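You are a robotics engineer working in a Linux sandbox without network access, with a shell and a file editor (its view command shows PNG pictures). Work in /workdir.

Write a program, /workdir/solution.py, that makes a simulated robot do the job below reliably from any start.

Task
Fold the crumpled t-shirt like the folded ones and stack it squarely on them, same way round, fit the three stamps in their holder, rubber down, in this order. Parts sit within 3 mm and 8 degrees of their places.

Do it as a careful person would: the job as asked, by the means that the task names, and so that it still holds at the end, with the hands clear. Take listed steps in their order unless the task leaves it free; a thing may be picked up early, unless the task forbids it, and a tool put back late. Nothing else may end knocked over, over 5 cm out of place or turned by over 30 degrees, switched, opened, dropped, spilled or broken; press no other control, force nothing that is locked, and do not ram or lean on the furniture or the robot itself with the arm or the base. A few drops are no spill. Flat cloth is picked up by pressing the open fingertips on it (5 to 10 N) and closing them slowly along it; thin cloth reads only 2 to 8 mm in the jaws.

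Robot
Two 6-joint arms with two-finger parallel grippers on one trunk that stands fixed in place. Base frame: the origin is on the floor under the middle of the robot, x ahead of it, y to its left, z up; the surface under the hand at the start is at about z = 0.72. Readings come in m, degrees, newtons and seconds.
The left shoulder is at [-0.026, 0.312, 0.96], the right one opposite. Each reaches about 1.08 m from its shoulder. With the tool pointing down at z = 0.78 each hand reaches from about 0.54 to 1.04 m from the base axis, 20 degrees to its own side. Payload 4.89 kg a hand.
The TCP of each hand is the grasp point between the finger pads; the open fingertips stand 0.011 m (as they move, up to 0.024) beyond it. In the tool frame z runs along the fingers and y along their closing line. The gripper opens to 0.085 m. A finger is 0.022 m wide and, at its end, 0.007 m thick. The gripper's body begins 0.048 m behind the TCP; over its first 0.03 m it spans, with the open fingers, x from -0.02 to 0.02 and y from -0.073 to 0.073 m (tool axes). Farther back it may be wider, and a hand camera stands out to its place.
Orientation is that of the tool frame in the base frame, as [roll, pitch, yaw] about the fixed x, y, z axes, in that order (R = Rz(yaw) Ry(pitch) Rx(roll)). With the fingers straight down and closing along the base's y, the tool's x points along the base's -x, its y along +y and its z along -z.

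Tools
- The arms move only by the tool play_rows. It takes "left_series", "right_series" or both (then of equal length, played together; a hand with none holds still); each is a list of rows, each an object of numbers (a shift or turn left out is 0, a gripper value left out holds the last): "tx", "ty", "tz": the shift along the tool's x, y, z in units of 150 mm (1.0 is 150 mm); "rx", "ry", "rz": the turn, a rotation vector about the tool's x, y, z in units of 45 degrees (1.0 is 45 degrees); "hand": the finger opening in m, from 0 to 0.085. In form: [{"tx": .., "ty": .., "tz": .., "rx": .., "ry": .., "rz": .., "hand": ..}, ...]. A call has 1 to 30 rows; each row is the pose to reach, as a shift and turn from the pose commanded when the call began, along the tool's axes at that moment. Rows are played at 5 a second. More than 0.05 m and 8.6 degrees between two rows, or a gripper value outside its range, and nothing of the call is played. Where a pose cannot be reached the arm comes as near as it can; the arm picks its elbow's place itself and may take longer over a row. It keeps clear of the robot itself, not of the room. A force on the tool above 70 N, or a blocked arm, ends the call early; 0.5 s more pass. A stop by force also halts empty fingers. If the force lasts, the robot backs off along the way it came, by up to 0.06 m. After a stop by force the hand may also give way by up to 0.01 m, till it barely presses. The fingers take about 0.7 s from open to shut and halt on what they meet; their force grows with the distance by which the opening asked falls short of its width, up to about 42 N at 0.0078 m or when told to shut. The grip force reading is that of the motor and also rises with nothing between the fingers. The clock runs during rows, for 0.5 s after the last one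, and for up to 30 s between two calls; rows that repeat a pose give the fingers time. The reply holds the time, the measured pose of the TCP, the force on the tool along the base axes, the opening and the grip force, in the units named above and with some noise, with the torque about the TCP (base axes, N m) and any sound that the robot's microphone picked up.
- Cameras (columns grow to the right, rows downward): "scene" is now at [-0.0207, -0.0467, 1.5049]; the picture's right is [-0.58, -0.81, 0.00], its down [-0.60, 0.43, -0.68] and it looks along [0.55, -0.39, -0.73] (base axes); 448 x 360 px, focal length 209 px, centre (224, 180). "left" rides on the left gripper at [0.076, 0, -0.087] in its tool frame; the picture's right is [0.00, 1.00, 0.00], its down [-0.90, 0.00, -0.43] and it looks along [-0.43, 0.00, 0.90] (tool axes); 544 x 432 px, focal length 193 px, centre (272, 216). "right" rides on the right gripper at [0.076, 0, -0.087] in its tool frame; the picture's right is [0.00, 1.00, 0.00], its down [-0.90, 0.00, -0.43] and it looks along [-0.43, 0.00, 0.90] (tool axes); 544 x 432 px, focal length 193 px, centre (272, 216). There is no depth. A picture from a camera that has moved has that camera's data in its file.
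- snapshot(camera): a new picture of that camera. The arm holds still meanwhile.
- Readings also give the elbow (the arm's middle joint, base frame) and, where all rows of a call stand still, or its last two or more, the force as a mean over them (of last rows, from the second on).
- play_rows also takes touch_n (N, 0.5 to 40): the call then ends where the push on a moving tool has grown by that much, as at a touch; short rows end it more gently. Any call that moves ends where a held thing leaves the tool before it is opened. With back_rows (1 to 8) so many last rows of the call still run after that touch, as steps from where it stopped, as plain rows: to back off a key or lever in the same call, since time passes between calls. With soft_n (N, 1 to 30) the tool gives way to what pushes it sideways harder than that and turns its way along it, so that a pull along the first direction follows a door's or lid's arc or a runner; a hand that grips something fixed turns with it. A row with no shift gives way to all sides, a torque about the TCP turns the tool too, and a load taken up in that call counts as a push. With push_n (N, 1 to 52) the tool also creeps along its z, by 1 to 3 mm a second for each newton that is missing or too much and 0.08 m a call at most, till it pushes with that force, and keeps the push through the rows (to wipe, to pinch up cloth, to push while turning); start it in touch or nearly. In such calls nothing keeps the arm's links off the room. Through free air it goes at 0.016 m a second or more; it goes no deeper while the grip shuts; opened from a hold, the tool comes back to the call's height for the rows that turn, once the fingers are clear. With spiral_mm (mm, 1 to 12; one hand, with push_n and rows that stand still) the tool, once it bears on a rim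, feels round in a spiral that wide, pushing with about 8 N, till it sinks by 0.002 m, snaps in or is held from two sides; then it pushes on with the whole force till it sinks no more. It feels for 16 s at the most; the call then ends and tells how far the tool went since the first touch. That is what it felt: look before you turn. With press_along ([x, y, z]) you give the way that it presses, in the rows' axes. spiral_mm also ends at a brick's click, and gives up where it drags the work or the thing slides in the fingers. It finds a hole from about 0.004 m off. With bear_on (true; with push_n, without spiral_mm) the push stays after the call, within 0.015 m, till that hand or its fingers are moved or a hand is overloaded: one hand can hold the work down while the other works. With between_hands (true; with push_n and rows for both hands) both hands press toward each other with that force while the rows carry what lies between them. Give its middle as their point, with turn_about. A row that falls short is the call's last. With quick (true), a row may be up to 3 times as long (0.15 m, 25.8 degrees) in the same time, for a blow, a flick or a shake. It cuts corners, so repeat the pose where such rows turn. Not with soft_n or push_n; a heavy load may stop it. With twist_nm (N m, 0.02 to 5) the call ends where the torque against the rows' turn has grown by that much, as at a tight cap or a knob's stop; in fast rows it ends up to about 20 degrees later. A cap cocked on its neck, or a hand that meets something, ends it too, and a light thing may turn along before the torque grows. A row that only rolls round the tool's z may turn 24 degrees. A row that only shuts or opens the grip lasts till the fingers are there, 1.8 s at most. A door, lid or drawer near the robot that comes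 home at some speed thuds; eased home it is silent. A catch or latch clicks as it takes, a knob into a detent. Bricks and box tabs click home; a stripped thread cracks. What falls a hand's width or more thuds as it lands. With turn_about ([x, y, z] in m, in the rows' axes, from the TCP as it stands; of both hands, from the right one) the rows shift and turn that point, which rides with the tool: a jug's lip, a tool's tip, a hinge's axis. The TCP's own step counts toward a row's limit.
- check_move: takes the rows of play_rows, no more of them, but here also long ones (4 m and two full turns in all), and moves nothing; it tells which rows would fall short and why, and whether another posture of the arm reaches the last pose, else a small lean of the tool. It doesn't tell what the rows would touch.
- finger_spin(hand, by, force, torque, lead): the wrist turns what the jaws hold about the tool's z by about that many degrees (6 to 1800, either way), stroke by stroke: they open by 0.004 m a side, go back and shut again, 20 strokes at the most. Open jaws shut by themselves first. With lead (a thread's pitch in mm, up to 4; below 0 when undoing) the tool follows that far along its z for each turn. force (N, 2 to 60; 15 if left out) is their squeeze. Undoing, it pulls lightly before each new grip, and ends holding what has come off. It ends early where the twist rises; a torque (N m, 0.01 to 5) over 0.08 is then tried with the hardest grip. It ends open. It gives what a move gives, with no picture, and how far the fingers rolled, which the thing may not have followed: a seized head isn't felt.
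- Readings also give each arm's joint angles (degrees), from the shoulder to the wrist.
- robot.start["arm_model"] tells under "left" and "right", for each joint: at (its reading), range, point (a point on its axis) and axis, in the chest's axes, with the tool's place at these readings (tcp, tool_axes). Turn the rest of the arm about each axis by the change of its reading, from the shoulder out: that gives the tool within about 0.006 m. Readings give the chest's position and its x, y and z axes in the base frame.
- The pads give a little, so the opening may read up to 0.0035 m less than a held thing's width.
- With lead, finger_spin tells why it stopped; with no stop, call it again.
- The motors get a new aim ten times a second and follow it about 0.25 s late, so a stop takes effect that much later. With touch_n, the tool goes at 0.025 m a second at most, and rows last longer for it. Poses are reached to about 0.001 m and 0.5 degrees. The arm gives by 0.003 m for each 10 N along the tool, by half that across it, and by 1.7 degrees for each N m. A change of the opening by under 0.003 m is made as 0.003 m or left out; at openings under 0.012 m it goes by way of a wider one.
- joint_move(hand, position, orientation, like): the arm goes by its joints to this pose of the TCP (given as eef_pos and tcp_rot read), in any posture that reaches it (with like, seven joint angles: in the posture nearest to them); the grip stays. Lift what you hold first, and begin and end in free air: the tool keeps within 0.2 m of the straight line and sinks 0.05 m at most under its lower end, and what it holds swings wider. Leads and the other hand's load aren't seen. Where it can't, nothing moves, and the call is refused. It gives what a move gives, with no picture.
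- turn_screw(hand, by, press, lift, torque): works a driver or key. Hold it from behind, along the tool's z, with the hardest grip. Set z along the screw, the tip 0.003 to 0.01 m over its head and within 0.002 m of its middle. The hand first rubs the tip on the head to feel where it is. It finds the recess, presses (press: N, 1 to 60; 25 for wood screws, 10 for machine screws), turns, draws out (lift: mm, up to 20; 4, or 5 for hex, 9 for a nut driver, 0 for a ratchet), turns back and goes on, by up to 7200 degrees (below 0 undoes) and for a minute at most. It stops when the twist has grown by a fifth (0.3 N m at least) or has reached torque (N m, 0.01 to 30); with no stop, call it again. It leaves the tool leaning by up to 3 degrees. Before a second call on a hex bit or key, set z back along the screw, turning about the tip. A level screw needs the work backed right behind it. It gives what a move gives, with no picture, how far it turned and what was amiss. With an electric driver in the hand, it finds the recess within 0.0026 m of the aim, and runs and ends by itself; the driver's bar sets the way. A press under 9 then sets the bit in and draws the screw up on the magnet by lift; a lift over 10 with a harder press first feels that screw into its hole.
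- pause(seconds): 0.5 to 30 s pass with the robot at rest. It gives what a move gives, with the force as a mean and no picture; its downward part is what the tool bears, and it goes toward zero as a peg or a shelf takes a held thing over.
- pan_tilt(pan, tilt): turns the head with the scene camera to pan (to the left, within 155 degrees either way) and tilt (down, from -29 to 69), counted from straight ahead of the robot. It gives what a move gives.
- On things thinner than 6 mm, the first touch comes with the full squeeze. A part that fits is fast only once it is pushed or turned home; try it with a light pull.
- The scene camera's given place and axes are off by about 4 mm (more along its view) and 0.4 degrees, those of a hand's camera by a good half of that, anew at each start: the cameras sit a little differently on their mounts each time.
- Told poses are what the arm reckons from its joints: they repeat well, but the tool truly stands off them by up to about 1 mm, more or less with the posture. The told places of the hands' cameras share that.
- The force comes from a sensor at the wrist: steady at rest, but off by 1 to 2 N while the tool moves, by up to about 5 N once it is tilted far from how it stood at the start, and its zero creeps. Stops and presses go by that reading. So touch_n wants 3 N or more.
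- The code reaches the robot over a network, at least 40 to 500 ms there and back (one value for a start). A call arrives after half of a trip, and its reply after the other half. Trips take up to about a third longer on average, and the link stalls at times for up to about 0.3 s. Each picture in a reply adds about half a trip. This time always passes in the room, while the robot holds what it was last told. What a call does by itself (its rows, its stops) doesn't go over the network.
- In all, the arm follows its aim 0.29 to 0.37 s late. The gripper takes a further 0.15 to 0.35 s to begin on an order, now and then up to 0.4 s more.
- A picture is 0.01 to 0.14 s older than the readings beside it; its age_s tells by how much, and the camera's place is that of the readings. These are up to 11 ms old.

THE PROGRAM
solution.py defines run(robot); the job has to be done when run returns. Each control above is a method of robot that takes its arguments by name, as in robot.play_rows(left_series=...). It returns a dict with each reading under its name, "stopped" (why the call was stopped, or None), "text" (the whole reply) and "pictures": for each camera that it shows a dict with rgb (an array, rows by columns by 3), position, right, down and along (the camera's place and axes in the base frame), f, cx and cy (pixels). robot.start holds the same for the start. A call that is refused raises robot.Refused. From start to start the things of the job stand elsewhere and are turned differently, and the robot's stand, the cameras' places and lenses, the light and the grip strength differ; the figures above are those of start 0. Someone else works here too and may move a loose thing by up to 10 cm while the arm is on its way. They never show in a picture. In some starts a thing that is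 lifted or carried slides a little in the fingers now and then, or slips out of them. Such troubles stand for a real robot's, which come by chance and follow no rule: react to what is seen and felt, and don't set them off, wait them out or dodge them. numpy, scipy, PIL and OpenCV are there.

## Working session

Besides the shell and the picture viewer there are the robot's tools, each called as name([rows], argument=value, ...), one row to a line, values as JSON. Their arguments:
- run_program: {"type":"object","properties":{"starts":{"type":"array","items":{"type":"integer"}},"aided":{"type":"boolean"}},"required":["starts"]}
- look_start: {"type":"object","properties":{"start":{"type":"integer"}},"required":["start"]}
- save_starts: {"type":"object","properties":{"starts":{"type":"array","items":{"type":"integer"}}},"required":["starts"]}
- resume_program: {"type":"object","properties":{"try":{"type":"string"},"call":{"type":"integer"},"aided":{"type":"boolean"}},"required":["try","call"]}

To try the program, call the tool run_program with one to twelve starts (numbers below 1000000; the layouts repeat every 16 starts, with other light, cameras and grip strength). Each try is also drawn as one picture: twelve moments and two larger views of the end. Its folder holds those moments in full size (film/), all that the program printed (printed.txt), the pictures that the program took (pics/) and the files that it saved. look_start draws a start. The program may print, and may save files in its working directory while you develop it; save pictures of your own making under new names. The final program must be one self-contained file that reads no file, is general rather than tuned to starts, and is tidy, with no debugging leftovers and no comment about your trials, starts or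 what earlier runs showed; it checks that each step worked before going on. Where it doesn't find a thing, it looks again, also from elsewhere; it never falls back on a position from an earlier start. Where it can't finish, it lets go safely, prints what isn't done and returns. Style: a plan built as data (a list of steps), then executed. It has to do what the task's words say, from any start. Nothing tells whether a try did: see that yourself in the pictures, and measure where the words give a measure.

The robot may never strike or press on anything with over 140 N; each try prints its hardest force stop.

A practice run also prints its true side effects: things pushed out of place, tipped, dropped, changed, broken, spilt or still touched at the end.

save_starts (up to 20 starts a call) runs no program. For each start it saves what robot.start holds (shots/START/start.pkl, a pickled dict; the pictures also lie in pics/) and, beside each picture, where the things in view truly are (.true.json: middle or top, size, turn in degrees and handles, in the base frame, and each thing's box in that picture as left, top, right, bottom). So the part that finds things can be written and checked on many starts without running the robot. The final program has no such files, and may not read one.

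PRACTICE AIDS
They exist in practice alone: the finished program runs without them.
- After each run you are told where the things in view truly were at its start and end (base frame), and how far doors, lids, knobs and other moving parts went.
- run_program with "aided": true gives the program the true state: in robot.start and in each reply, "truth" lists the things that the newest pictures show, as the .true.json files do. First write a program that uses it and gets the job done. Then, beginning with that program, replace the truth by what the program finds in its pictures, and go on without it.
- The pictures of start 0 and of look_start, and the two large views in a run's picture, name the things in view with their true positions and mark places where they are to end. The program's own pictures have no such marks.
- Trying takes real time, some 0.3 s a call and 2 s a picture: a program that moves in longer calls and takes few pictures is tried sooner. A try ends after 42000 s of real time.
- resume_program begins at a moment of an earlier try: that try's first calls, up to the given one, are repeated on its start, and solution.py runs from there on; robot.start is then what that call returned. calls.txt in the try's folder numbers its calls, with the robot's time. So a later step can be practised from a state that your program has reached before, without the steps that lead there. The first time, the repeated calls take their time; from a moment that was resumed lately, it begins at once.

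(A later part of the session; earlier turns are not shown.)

View /workdir/tmp/a.png

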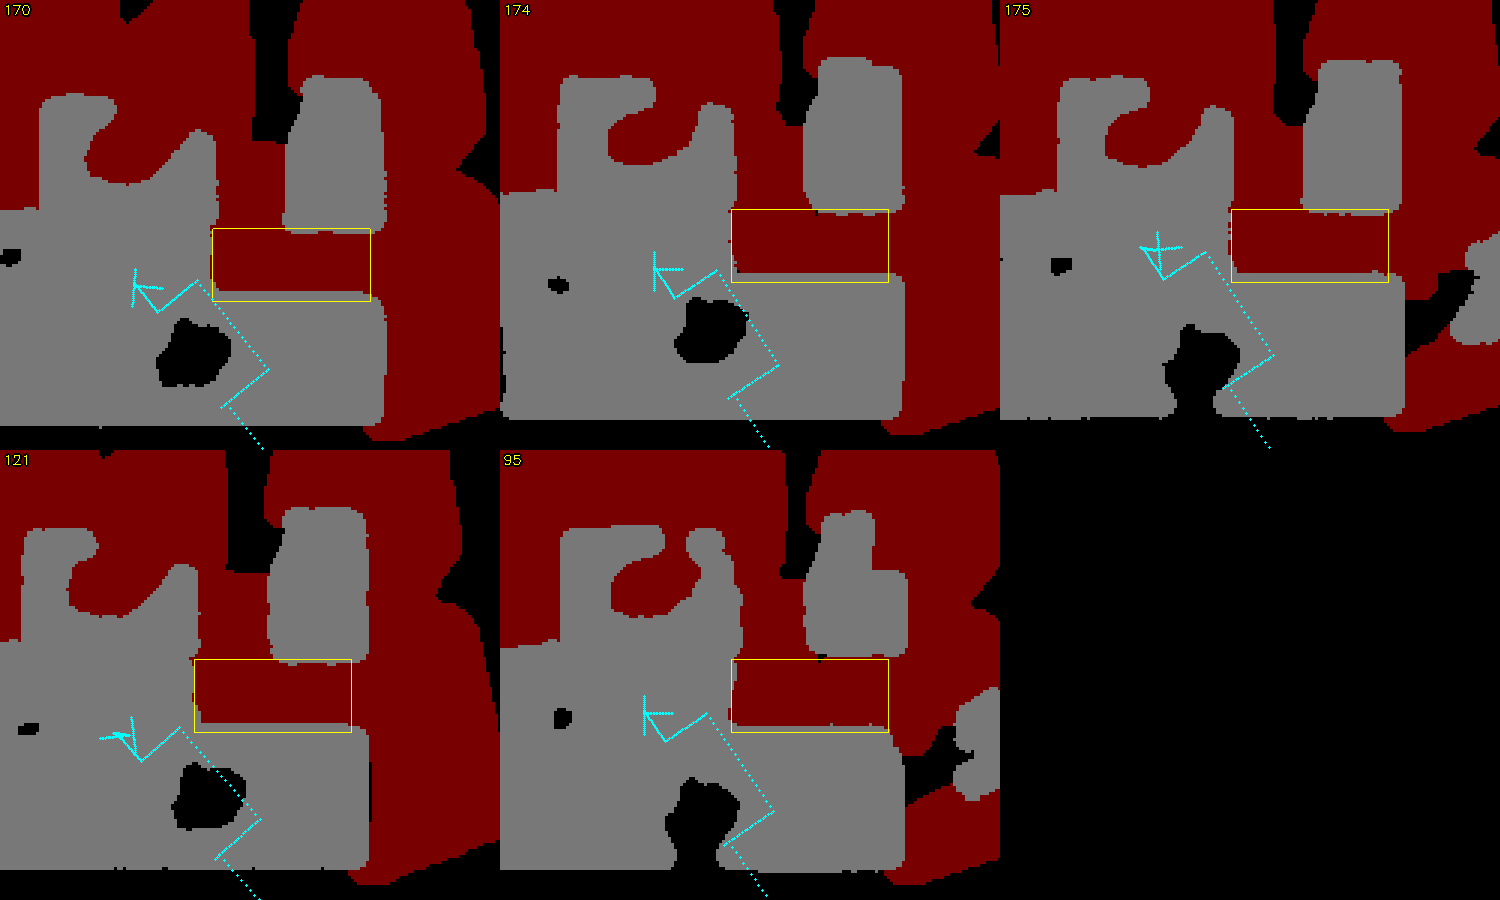

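```bash
cd /workdir && ls && wc -l src/*.py && cat dev/mockall.sh && cat dev/build.sh && nproc
```

```text
dev
pics
runs
shots
solution.py
src
start0
tmp
   326 src/a_base.py
   148 src/b_see.py
    95 src/c_parts.py
   191 src/c_shirt.py
   110 src/d_room.py
   246 src/e_ways.py
   135 src/f_worker.py
   109 src/g_find.py
   307 src/h_spread.py
   268 src/i_fold.py
   156 src/j_stamps.py
    46 src/k_plan.py
  2137 total
cd /workdir; printf '%s\n' ${@:-0 1 3 4 5 6 8 9 10 11 13 14} | xargs -P2 -I{} sh -c 'timeout 560 python dev/mock.py {} > tmp/mock{}.out 2>&1'
for L in ${@:-0 1 3 4 5 6 8 9 10 11 13 14}; do echo "== $L $(grep best_way tmp/mock$L/log.txt | head -16| awk '{printf "%s:%s ",substr($2,1,5),$4*1000}') $(grep -c WARN tmp/mock$L/log.txt)W $(grep -o ' t [0-9.]*' tmp/mock$L/log.txt | tail -1)"; grep -E 'PRINT|Error' tmp/mock$L/log.txt | grep -v 'All steps' | uniq | head -3 | cut -c1-150; done
#!/bin/sh
cd /workdir; cat src/*.py "$@" > solution.py; python -c "import ast;ast.parse(open('solution.py').read())"; wc -l solution.py
2
```

```bash
cd /workdir && cat src/j_stamps.py src/k_plan.py
```

```text
# ---------------------------------------------------------------- steps: fitting the stamps

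TIP_HEIGHT = 0.016
FINGER_PLAY = 0.014


def from_holder(work, place):
    return np.max(abs(unplaced(place[:2], work.holder)) - HOLDER_SIZE / 2)


def floor_at(work, place):
    return RIM_Z if from_holder(work, place) < 0 else TABLE_Z


def free_spot(work, *margins):
    """The spot nearest to the holder at which a stamp stands clear of everything, and within these margins."""
    room, points = work.room, work.room.grid.points
    stamps = [norm(points - spot) - 0.085 for spots in work.stamps_near.values() for spot in spots]
    reach = 0.2 - abs(reach_to(points) - 0.58)
    free = np.min([room.clear_depth - 0.06, room.tall_distance - 0.16, reach, *stamps, *margins], 0)
    return points.reshape(-1, 2)[np.argmax(np.minimum(free, 0) - 0.02 * norm(points - work.holder[:2]))]


def room_for_grip(work, views, stamp, place, yaw, width):
    """The margin of the open fingers to what stands round the stamp, and of the gripper's body to the pile."""
    grid = views[0].grid
    standing = sum(view.blue() | view.wooden() & ~view.orange() for view in views) == len(views)
    own = abs(unplaced(grid.points, place)) < np.ptp(stamp.shape[0], axis=0) / 2 + 0.004
    fingers = [(x, side * (width + FINGER_PLAY + y) / 2)
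               for x in (-0.011, 0, 0.011) for y in (0, 0.022) for side in (1, -1)]
    free = -grid.read(grid.depth(grid.opened(standing & ~own.all(-1), 0.003)), placed(fingers, (*place[:2], yaw)), -1)
    body = placed([(x, y) for x in (-0.08, 0.02) for y in (-0.07, 0, 0.07)], (*place[:2], yaw))
    return 2 * min(free.min(), 0.02) - 0.01 * np.sum(from_pile(work, body) < 0.01)


def lowest_path(work, stamp, start, end):
    """A waypoint, and the height at which the stamp then passes the holder, the other stamps and the pile."""
    vias = (start + end) / 2 + Grid((-0.2, -0.2), (0.21, 0.21), 0.025).points.reshape(-1, 2)
    paths = np.vstack([np.linspace(start, vias, 12), np.linspace(vias, end, 12)])

    def too_near(distances, wanted):
        return distances.min(0) < min(wanted, distances[0, 0] - 0.002, distances[-1, 0] - 0.002)

    heights = np.full(len(vias), RIM_Z + 0.011)
    for name in {rest.name for rest in STAMPS} - {stamp.name}:
        spots = work.stamps_near.get(name)
        heights[np.any([too_near(norm(paths - spot), 0.072) for spot in spots], 0) if spots else ...] = PILE_Z + 0.005
    heights[too_near(from_pile(work, paths), 0.06)] = PILE_Z + 0.07
    astray = too_near(work.room.tall_distance_at(paths), 0.15)
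    best = np.argmin(heights + astray + 0.05 * (norm(vias - start) + norm(vias - end)))
    return vias[best], heights[best]


def stamp_way(work, stamp, place, views, spot, floor):
    """The best way from a grip on the stamp down to a spot on this floor, where it stands square with the holder."""
    via, height = lowest_path(work, stamp, place[:2], spot)
    path, first = [place[:2], place[:2], via, spot, spot, spot], floor_at(work, place)
    tips = TIP_HEIGHT + vec(first, *[height + 0.005 * (first > TABLE_Z)] * 3, floor + 0.017, floor)
    tracks, merits = [], []
    for angle, width in stamp.widths.items():
        merit = room_for_grip(work, views, stamp, place, place[2] + angle, width) - (width - min(stamp.widths.values()))
        for turn in wrap(work.holder[2] - place[2] + np.arange(0, 360, stamp.symmetry)):
            yaws = place[2] + angle + turn * vec(0, 0, 0.5, 1, 1, 1)
            tracks.append([pose(path, tips + fingertip(width) - fingertip(0), yaws)])
            merits.append(merit)
    way = best_way(work.room, tracks, vec(*merits), may_lean=False)
    if way.margin < ENOUGH - 0.02:
        raise Setback(f"the {stamp.name} stamp is out of reach")
    return way


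def grip_stamp(work, stamp, place, way):
    (hand, poses), = way.poses.items()
    width = stamp.widths[min(stamp.widths, key=lambda angle: abs(wrap(poses[0, 3] - place[2] - angle, 180)))]
    work.travel({hand: raised(poses[0], 0.045)}, {hand: width + FINGER_PLAY})
    view = work.view(hand, place[:2], floor_at(work, place) + STAMP_HEIGHT, 0.04, 0.001)
    mark_near(view, stamp, place[:2], 0.012)
    work.move(Leg({hand: raised(poses[0], 0.022)}, 0.1))
    if cut_short(work.play(Leg({hand: poses[0]}, 0.03), touch_n=7)):
        raise Setback("a finger met something beside the stamp")
    work.way = way
    work.move(grip_leg([hand], width - 0.01))
    if abs(work.gap(hand) + 0.001 - width) > 0.004:
        raise Setback(f"the fingers do not hold the {stamp.name} stamp squarely")


def touch_down(work, hand, p, push):
    """Lowers the hand till it pushes so hard, and tells how far above the pose p it then is."""
    work.play(Leg({hand: raised(p, -0.007)}, 0.015), touch_n=push)
    return work.pose(hand)[2] - p[2]


def set_down(work, way, in_pocket):
    """Sets the stamp down. On a rim it feels round for the pocket; if it stops even higher, it is taken back."""
    (hand, poses), = way.poses.items()
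    work.carry(*legs_of(way.poses, 0.1, 0, 1), *legs_of(way.poses, GENTLE, 1, 3), *legs_of(way.poses, 0.1, 3, 4))
    proud = touch_down(work, hand, poses[-1], 5)
    if in_pocket and proud > RIM_Z - POCKET_Z + 0.001:
        work.carry(*legs_of({hand: raised(poses[::-1], proud)}, GENTLE, 0, 4))
        touch_down(work, hand, poses[0], 5)
        work.release(FINGER_PLAY)
        raise Setback("the stamp has shifted in the fingers")
    if in_pocket and proud > 0.003:
        work.play(Leg({hand: work.aim(hand)}), push_n=12, spiral_mm=7)
    if not work.holds(hand):
        raise Setback("the stamp slipped out of the fingers")
    work.release(FINGER_PLAY)


def pressed_home(work, stamp, hand):
    """Presses on the stamp in its pocket with shut fingers, and tells whether its top is as low as it should be."""
    seated = pose(placed(stamp.pocket, work.holder), POCKET_Z + STAMP_HEIGHT + fingertip(0), work.pose(hand)[3])
    work.move(Leg({hand: raised(seated, 0.04)}, GENTLE), grip_leg([hand], 0.0), Leg({hand: raised(seated, 0.012)}, 0.1))
    proud = touch_down(work, hand, seated, 8)
    work.move(Leg({hand: raised(seated, 0.05)}, GENTLE))
    return abs(proud) < 0.0025


def move_stamp(work, stamp, place, views, spot, floor):
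    """Takes the stamp from its place to the spot, and tells which hand did."""
    way = stamp_way(work, stamp, place, views, spot, floor)
    grip_stamp(work, stamp, place, way)
    set_down(work, way, floor == POCKET_Z)
    work.room.note([place[:2]], [spot])
    work.stamps_near[stamp.name] = [spot]
    return next(iter(way.poses))


def fit_stamp(work, stamp):
    """Fits a stamp in its pocket; one that may be leaning on the holder is first stood on the table."""
    place, views = find_stamp(work, stamp)
    if from_holder(work, place) < 0.025:
        move_stamp(work, stamp, place, views, free_spot(work), TABLE_Z)
        place, views = find_stamp(work, stamp)
    hand = move_stamp(work, stamp, place, views, placed(stamp.pocket, work.holder), POCKET_Z)
    if not pressed_home(work, stamp, hand):
        raise Setback(f"the {stamp.name} stamp does not sit in its pocket")


def make_room(work):
    """Where the table is tight for folding the shirt, sets aside the stamps that stand in the way."""
    room, grid = work.room, work.room.grid
    if work.flat_places[1][0] > 0.003:
        return
    find_holder(work)
    spots = [find_stamp(work, stamp)[0][:2] for stamp in STAMPS]
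    room.note(taken=spots)
    places, _ = places_to_fold(room, work.pile)
    room.note(put=spots)
    needed = grid.depth(joined([grid.inside(placed(FOLDING_ROOM, place)) for place in places[:5]], grid))
    for stamp, spot in zip(STAMPS, spots):
        if grid.read(needed, spot) > -0.045:
            move_stamp(work, stamp, *find_stamp(work, stamp), free_spot(work, -needed - 0.1), TABLE_Z)
    work.flat_places = places_to_fold(room, work.pile)


# ---------------------------------------------------------------- the plan

Step = namedtuple("Step", "name action arguments needs attempts", defaults=((), None, 4))

PLAN = [
    Step("survey the tables", survey, attempts=3),
    Step("make room to fold", make_room, needs="survey the tables", attempts=2),
    Step("spread the shirt out on its face", spread_shirt, needs="survey the tables", attempts=8),
    Step("fold in one side", fold_side, (1,), "spread the shirt out on its face"),
    Step("fold in the other side", fold_side, (-1,), "fold in one side"),
    Step("fold the hem end over", fold_across, needs="fold in the other side"),
    Step("stack the shirt on the pile", stack_shirt, needs="fold the hem end over"),
    Step("square it up", square_up, needs="stack the shirt on the pile", attempts=2),
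    Step("pat it smooth", pat_down, needs="stack the shirt on the pile", attempts=2),
    Step("check the stack", check_stack, needs="stack the shirt on the pile"),
    Step("measure the holder", find_holder, needs="survey the tables", attempts=3),
    *(Step(f"fit the {stamp.name} stamp", fit_stamp, (stamp,), "measure the holder", 10) for stamp in STAMPS),
    Step("take the hands clear", Worker.travel, ({},), attempts=2),
]
REDO_FROM, REDOS = 2, 3


def run(robot):
    """Works through the plan; a step that fails is tried again, and a spoilt shirt is folded anew."""
    work, done, failures, redos, index = Worker(robot), {None}, Counter(), 0, 0
    while index < len(PLAN):
        step = PLAN[index]
        if step.needs not in done or failures[step.name] >= step.attempts:
            index += 1
            continue
        try:
            work.setbacks = failures[step.name]
            step.action(work, *step.arguments)
            done.add(step.name)
            index += 1
        except Setback as setback:
            print(f"{step.name}: {setback}")
            failures[step.name] += 1
            work.let_go()
            if isinstance(setback, Spoilt) and redos < REDOS:
                done -= {later.name for later in PLAN[REDO_FROM:]}
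                failures, redos, index = Counter(), redos + 1, REDO_FROM
    missing = [step.name for step in PLAN if step.name not in done]
    print("Not done: " + "; ".join(missing) if missing else "All steps are done.")
```

```bash
cd /workdir && sh dev/build.sh dev/dbg.py && (NOISE=1 SEED=3 sh dev/mockall.sh 9 13 10 1 14 8 11 > tmp/mockall33.txt 2>&1 &) ; cat src/a_base.py
```

```text
2212 solution.py
"""Folds a crumpled t-shirt, stacks it on the folded ones, and fits three stamps in their holder.

The job is the list PLAN at the end of this file. Lengths are in metres and angles in degrees, in the base frame.
"""

import contextlib
import itertools
from collections import Counter, namedtuple

import cv2
import numpy as np
from scipy import ndimage
from scipy.spatial import cKDTree
from scipy.spatial.transform import Rotation

HANDS = ("left", "right")
TABLE_Z = 0.72
OPEN, EMPTY_GAP = 0.085, 0.0006


class Setback(Exception):
    """An action did not work out; the scene has to be looked at anew."""


class Spoilt(Setback):
    """What earlier steps had achieved is lost."""


# ---------------------------------------------------------------- geometry

def vec(*numbers):
    return np.array(numbers, float)


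def norm(v):
    return np.linalg.norm(v, axis=-1)


def unit(v):
    v = np.asarray(v, float)
    return v / np.maximum(norm(v), 1e-9)[..., None]


def dot(a, b):
    return np.einsum("...i,...i", a, b)[..., None]


def heading(degrees):
    angle = np.radians(degrees)
    return np.stack([np.cos(angle), np.sin(angle)], -1)


def level(degrees):
    return np.concatenate([heading(degrees), np.zeros(np.shape(degrees) + (1,))], -1)


def bearing(v):
    v = np.asarray(v)
    return np.degrees(np.arctan2(v[..., 1], v[..., 0]))


def wrap(degrees, period=360.0):
    return (degrees + period / 2) % period - period / 2


def turned(points, degrees):
    points = np.asarray(points, float)
    c, s = np.cos(np.radians(degrees)), np.sin(np.radians(degrees))
    x, y = points[..., 0], points[..., 1]
    return np.stack([c * x - s * y, s * x + c * y], -1)


def placed(points, place):
    """Points of a flat thing's own frame in the base frame; place is (x, y, degrees)."""
    place = np.asarray(place, float)
    return turned(points, place[..., 2]) + place[..., :2]


def unplaced(points, place):
    return turned(np.asarray(points) - place[:2], -place[2])


def mirrored(side):
    """The outline that has this side and its mirror image."""
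    return np.vstack([side, np.multiply(side[::-1], (1, -1))])


def other(hand):
    return HANDS[hand == "left"]


# ---------------------------------------------------------------- the arms' build
# A pose is (x, y, z, yaw, lean x, lean y). At yaw 0 the fingers close along the base's y;
# the lean, in degrees, is the way in which they point off the vertical.

SIDE = {"left": 1.0, "right": -1.0}
ARM_FOOT = {hand: vec(0.06, 0.42 * SIDE[hand]) for hand in HANDS}
SHOULDER_Z, UPPER_ARM, FOREARM = 0.96, 0.425, 0.392
WRIST_ASIDE, WRIST_AHEAD, TOOL_LENGTH = 0.134, 0.1, 0.242
STRETCH_LIMIT = 0.80
STRETCH_LEAST = 0.165
ROLL_LIMIT = 163.0
LINK_RADII = vec(0.02, 0.02, 0.037, 0.041, 0.045, 0.045, 0.09, 0.05, 0.097)
LINK_OVERHANGS = vec(0, 0, 0, 0, 0.28, 0, 0)[:, None]
TRUNK = np.array([[(0.14, -0.55, 0.785), (0.14, 0.55, 0.785)], [(-0.086, 0, 0.8), (-0.086, 0, 1.5)]])
TRUNK_RADII = vec(0.035, 0.07)


def pose(xy, z, yaw=0.0, lean=(0.0, 0.0)):
    xy, lean = np.asarray(xy, float), np.asarray(lean, float)
    return np.stack(np.broadcast_arrays(xy[..., 0], xy[..., 1], z, yaw, lean[..., 0], lean[..., 1]), -1)


def raised(p, by):
    return p + vec(0, 0, by, 0, 0, 0)


def tool_axes(p):
    tilt = Rotation.from_rotvec([p[5], -p[4], 0], degrees=True)
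    return (tilt * Rotation.from_euler("z", p[3], degrees=True)).as_matrix() @ np.diag([-1.0, 1.0, -1.0])


def pointing(p):
    tilt = np.radians(norm(p[..., 4:]))[..., None]
    return np.concatenate([unit(p[..., 4:]) * np.sin(tilt), -np.cos(tilt)], -1)


def fingertip(gap):
    """How far the fingertips stand beyond the TCP at this opening."""
    return 0.011 + 0.94 * (np.sqrt(0.05715 ** 2 - (gap / 2 - 0.005) ** 2) - 0.0431)


Posture = namedtuple("Posture", "stretch swing joints")


def posture(hand, p):
    """How far the arm is stretched and swung at poses p, and its joints from the TCP to the elbow."""
    along = pointing(p)
    wrist = p[..., :3] - TOOL_LENGTH * along
    out = wrist[..., :2] - ARM_FOOT[hand]
    swing = bearing(out) + SIDE[hand] * np.degrees(np.arcsin(WRIST_ASIDE / np.maximum(norm(out), WRIST_ASIDE)))
    aside = level(swing - 90 * SIDE[hand])
    knuckle = wrist - WRIST_AHEAD * SIDE[hand] * unit(np.cross(aside, along))
    forearm_end = knuckle - WRIST_ASIDE * aside
    shoulder = np.append(ARM_FOOT[hand], SHOULDER_Z)
    stretch = norm(forearm_end - shoulder)
    line = unit(forearm_end - shoulder)
    ahead = np.minimum((stretch ** 2 + UPPER_ARM ** 2 - FOREARM ** 2) / (2 * stretch), UPPER_ARM)[..., None]
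    elbow = shoulder + ahead * line + np.sqrt(UPPER_ARM ** 2 - ahead ** 2) * SIDE[hand] * np.cross(aside, line)
    return Posture(stretch, swing, np.stack([p[..., :3], wrist, knuckle, forearm_end, elbow], -2))


def within_reach(hand, p):
    """The poses p, leaning outwards or inwards as far as it takes to reach them."""
    p = np.array(p, float)
    outwards, most = unit(p[..., :2] - ARM_FOOT[hand]), np.interp(p[..., 2], (0.77, 0.8, 1.05), (35, 55, 80))
    for _ in range(24):
        stretch, lean = posture(hand, p).stretch, np.sum(p[..., 4:] * outwards, -1)
        far, near = (stretch > STRETCH_LIMIT - 0.01) & (lean < most), (stretch < STRETCH_LEAST + 0.015) & (lean > -25)
        if not np.any(far | near):
            break
        p[..., 4:] += outwards * (5.0 * far - 5.0 * near)[..., None]
    return p


def reach_to(points):
    """The distance of points from the foot of the nearer arm."""
    return np.min([norm(points - foot) for foot in ARM_FOOT.values()], 0)


def roll(hand, p):
    """The last joint's turn from the middle of its range."""
    return p[..., 3] - posture(hand, p).swing


def arm_links(hand, p):
    """The ends of capsules that cover the arm, from the jaws and the camera to the shoulder."""
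    _, swing, joints = posture(hand, p)
    tcp, wrist, knuckle, forearm_end, elbow = np.moveaxis(joints, -2, 0)
    along, aside, back = pointing(p), level(swing - 90 * SIDE[hand]), level(p[..., 3] + 180)
    back = unit(back - along * dot(back, along))
    jaws, lens, across = tcp - 0.03 * along, tcp - 0.1 * along, 0.05 * np.cross(along, back)
    shoulder = np.broadcast_to(np.append(ARM_FOOT[hand], SHOULDER_Z), tcp.shape)
    ends = [(jaws - across, jaws + across), (lens, lens + 0.075 * back), (tcp - 0.09 * along, wrist - 0.04 * along),
            (wrist, knuckle), (knuckle, forearm_end), (forearm_end, elbow), (elbow, elbow + 0.16 * aside),
            (elbow + 0.144 * aside, shoulder + 0.144 * aside), (shoulder + 0.135 * aside, shoulder)]
    return np.stack([np.stack(pair, -2) for pair in ends], -3)


def capsules_apart(first, first_radii, second, second_radii):
    """The least gap between two sets of capsules."""
    (a, a_end), (b, b_end) = np.moveaxis(first[..., None, :, :], -2, 0), np.moveaxis(second[..., None, :, :, :], -2, 0)
    u, v, w = a_end - a, b_end - b, a - b
    uu, vv, uv, uw, vw = dot(u, u), dot(v, v), dot(u, v), dot(u, w), dot(v, w)
    s = np.clip((uv * vw - vv * uw) / (uu * vv - uv ** 2 + 1e-12), 0, 1)
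    t = np.clip((uv * s + vw) / vv, 0, 1)
    s = np.clip((uv * t - uw) / uu, 0, 1)
    return (norm(w + s * u - t * v) - first_radii[:, None] - second_radii).min((-1, -2))


def arms_apart(left, right):
    return capsules_apart(arm_links("left", left), LINK_RADII, arm_links("right", right), LINK_RADII) - 0.021


def clear_of_itself(links):
    """The gap of an arm to the trunk, and of its hand to its own upper arm."""
    trunk = capsules_apart(links[..., :7, :, :], LINK_RADII[:7], TRUNK, TRUNK_RADII)
    own = capsules_apart(links[..., :3, :, :], LINK_RADII[:3], links[..., 7:, :, :], LINK_RADII[7:])
    return np.minimum(trunk, own) - 0.008


# ---------------------------------------------------------------- moving

ROW_TIME = 0.2
FAST, BRISK, GENTLE = 0.55, 0.35, 0.2

Leg = namedtuple("Leg", "poses speed gaps", defaults=(FAST, {}))


def grip_leg(hands, gap):
    return Leg({}, gaps={hand: gap for hand in hands})


class Arms:
    """Plays legs of motion, given as poses in the base frame, and keeps the newest readings."""

    def __init__(self, robot):
        self.robot = robot
        self.readings = robot.start
        self.balances = {}

    def call(self, control, **arguments):
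        try:
            reply = getattr(self.robot, control)(**arguments)
        except self.robot.Refused as refusal:
            raise Setback(f"{control} was refused: {refusal}") from refusal
        if "left_eef_pos" in reply:
            self.readings = reply
        return reply

    def snapshot(self, camera):
        return {**self.call("snapshot", camera=camera)["pictures"][camera], "balance": self.balances.get(camera, 0)}

    def gap(self, hand):
        return self.readings[hand + "_finger_gap"]

    def holds(self, hand):
        return self.gap(hand) > EMPTY_GAP and self.readings[hand + "_grasp_force"] > 1.5

    def force(self, hand):
        return vec(*self.readings[hand + "_contact_force"])

    def pose(self, hand):
        position = self.readings[hand + "_eef_pos"]
        axes = Rotation.from_euler("xyz", self.readings[hand + "_tcp_rot"], degrees=True).as_matrix()
        lean = unit(axes[:2, 2]) * np.degrees(np.arctan2(norm(axes[:2, 2]), -axes[2, 2]))
        upright = Rotation.from_rotvec([-lean[1], lean[0], 0], degrees=True).as_matrix() @ axes
        p = pose(position[:2], position[2], bearing(-upright[:2, 0]), lean)
        p[3] += wrap(roll(hand, p)) - roll(hand, p)
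        return p

    def aim(self, hand):
        """The pose that the hand is told to hold: where it is, plus what the arm gives under a push."""
        push = self.force(hand)[2]
        return raised(self.pose(hand), -0.0003 * push if push > 3 else 0.0)

    def rows(self, legs, quick):
        """The legs as rows for each hand; motion eases in and out wherever the hands rest."""
        hands = [hand for hand in HANDS if any(hand in leg.poses or hand in leg.gaps for leg in legs)]
        first = np.array([self.aim(hand) for hand in hands])
        here, stations = first, []
        for moving, group in itertools.groupby(legs, lambda leg: bool(leg.poses)):
            group = list(group)
            if not moving:
                stations += [(here, leg.gaps) for leg in group]
                continue
            knots, times = [here], [0.0]
            for leg in group:
                here = np.array([leg.poses.get(hand, p) for hand, p in zip(hands, here)])
                change = here - knots[-1]
                turn = (abs(change[:, 3]) + norm(change[:, 4:])).max() / (110.0 if quick else 40.0)
                times.append(times[-1] + max(norm(change[:, :3]).max() / leg.speed, turn, 1e-3))
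                knots.append(here)
            paces = np.ones(int(np.ceil(times[-1] / ROW_TIME + 1.1)))
            paces[0], paces[-1] = 0.55, 0.35
            for time in np.cumsum(paces) / paces.sum() * times[-1]:
                i = min(np.searchsorted(times, time), len(group)) - 1
                share = (time - times[i]) / (times[i + 1] - times[i])
                gaps = {hand: gap for leg in group[:i + 1] for hand, gap in leg.gaps.items()}
                stations.append((knots[i] + share * (knots[i + 1] - knots[i]), gaps))
        series = {}
        for k, hand in enumerate(hands):
            axes = tool_axes(first[k])
            series[hand + "_series"] = []
            for poses, gaps in stations:
                shift = axes.T @ (poses[k, :3] - first[k, :3]) / 0.15
                turn = Rotation.from_matrix(axes.T @ tool_axes(poses[k])).as_rotvec(degrees=True) / 45
                row = dict(zip(("tx", "ty", "tz", "rx", "ry", "rz"), np.round([*shift, *turn], 6).tolist()))
                if hand in gaps:
                    row["hand"] = float(gaps[hand])
                series[hand + "_series"].append(row)
        return series

    def play(self, *legs, **options):
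        """Plays the legs in one call where they fit into one, and returns the last reply."""
        series = self.rows(legs, quick=not options)
        count = len(next(iter(series.values())))
        if count > 30:
            if len(legs) == 1:
                halfway = {hand: (self.pose(hand) + p) / 2 for hand, p in legs[0].poses.items()}
                legs = (legs[0]._replace(poses=halfway), legs[0])
            reply = self.play(*legs[:len(legs) // 2], **options)
            return reply if cut_short(reply) else self.play(*legs[len(legs) // 2:], **options)
        if not options and any(long_rows(rows) for rows in series.values()):
            options = {"quick": True}
        return self.call("play_rows", **series, **options)


def long_rows(rows):
    steps = np.diff([[0.0] * 6] + [list(row.values())[:6] for row in rows], axis=0)
    return norm(steps[:, :3]).max() * 0.15 > 0.049 or norm(steps[:, 3:]).max() * 45 > 8.4


def cut_short(reply):
    return bool(reply["stopped"]) or "out of reach" in reply["text"]
```

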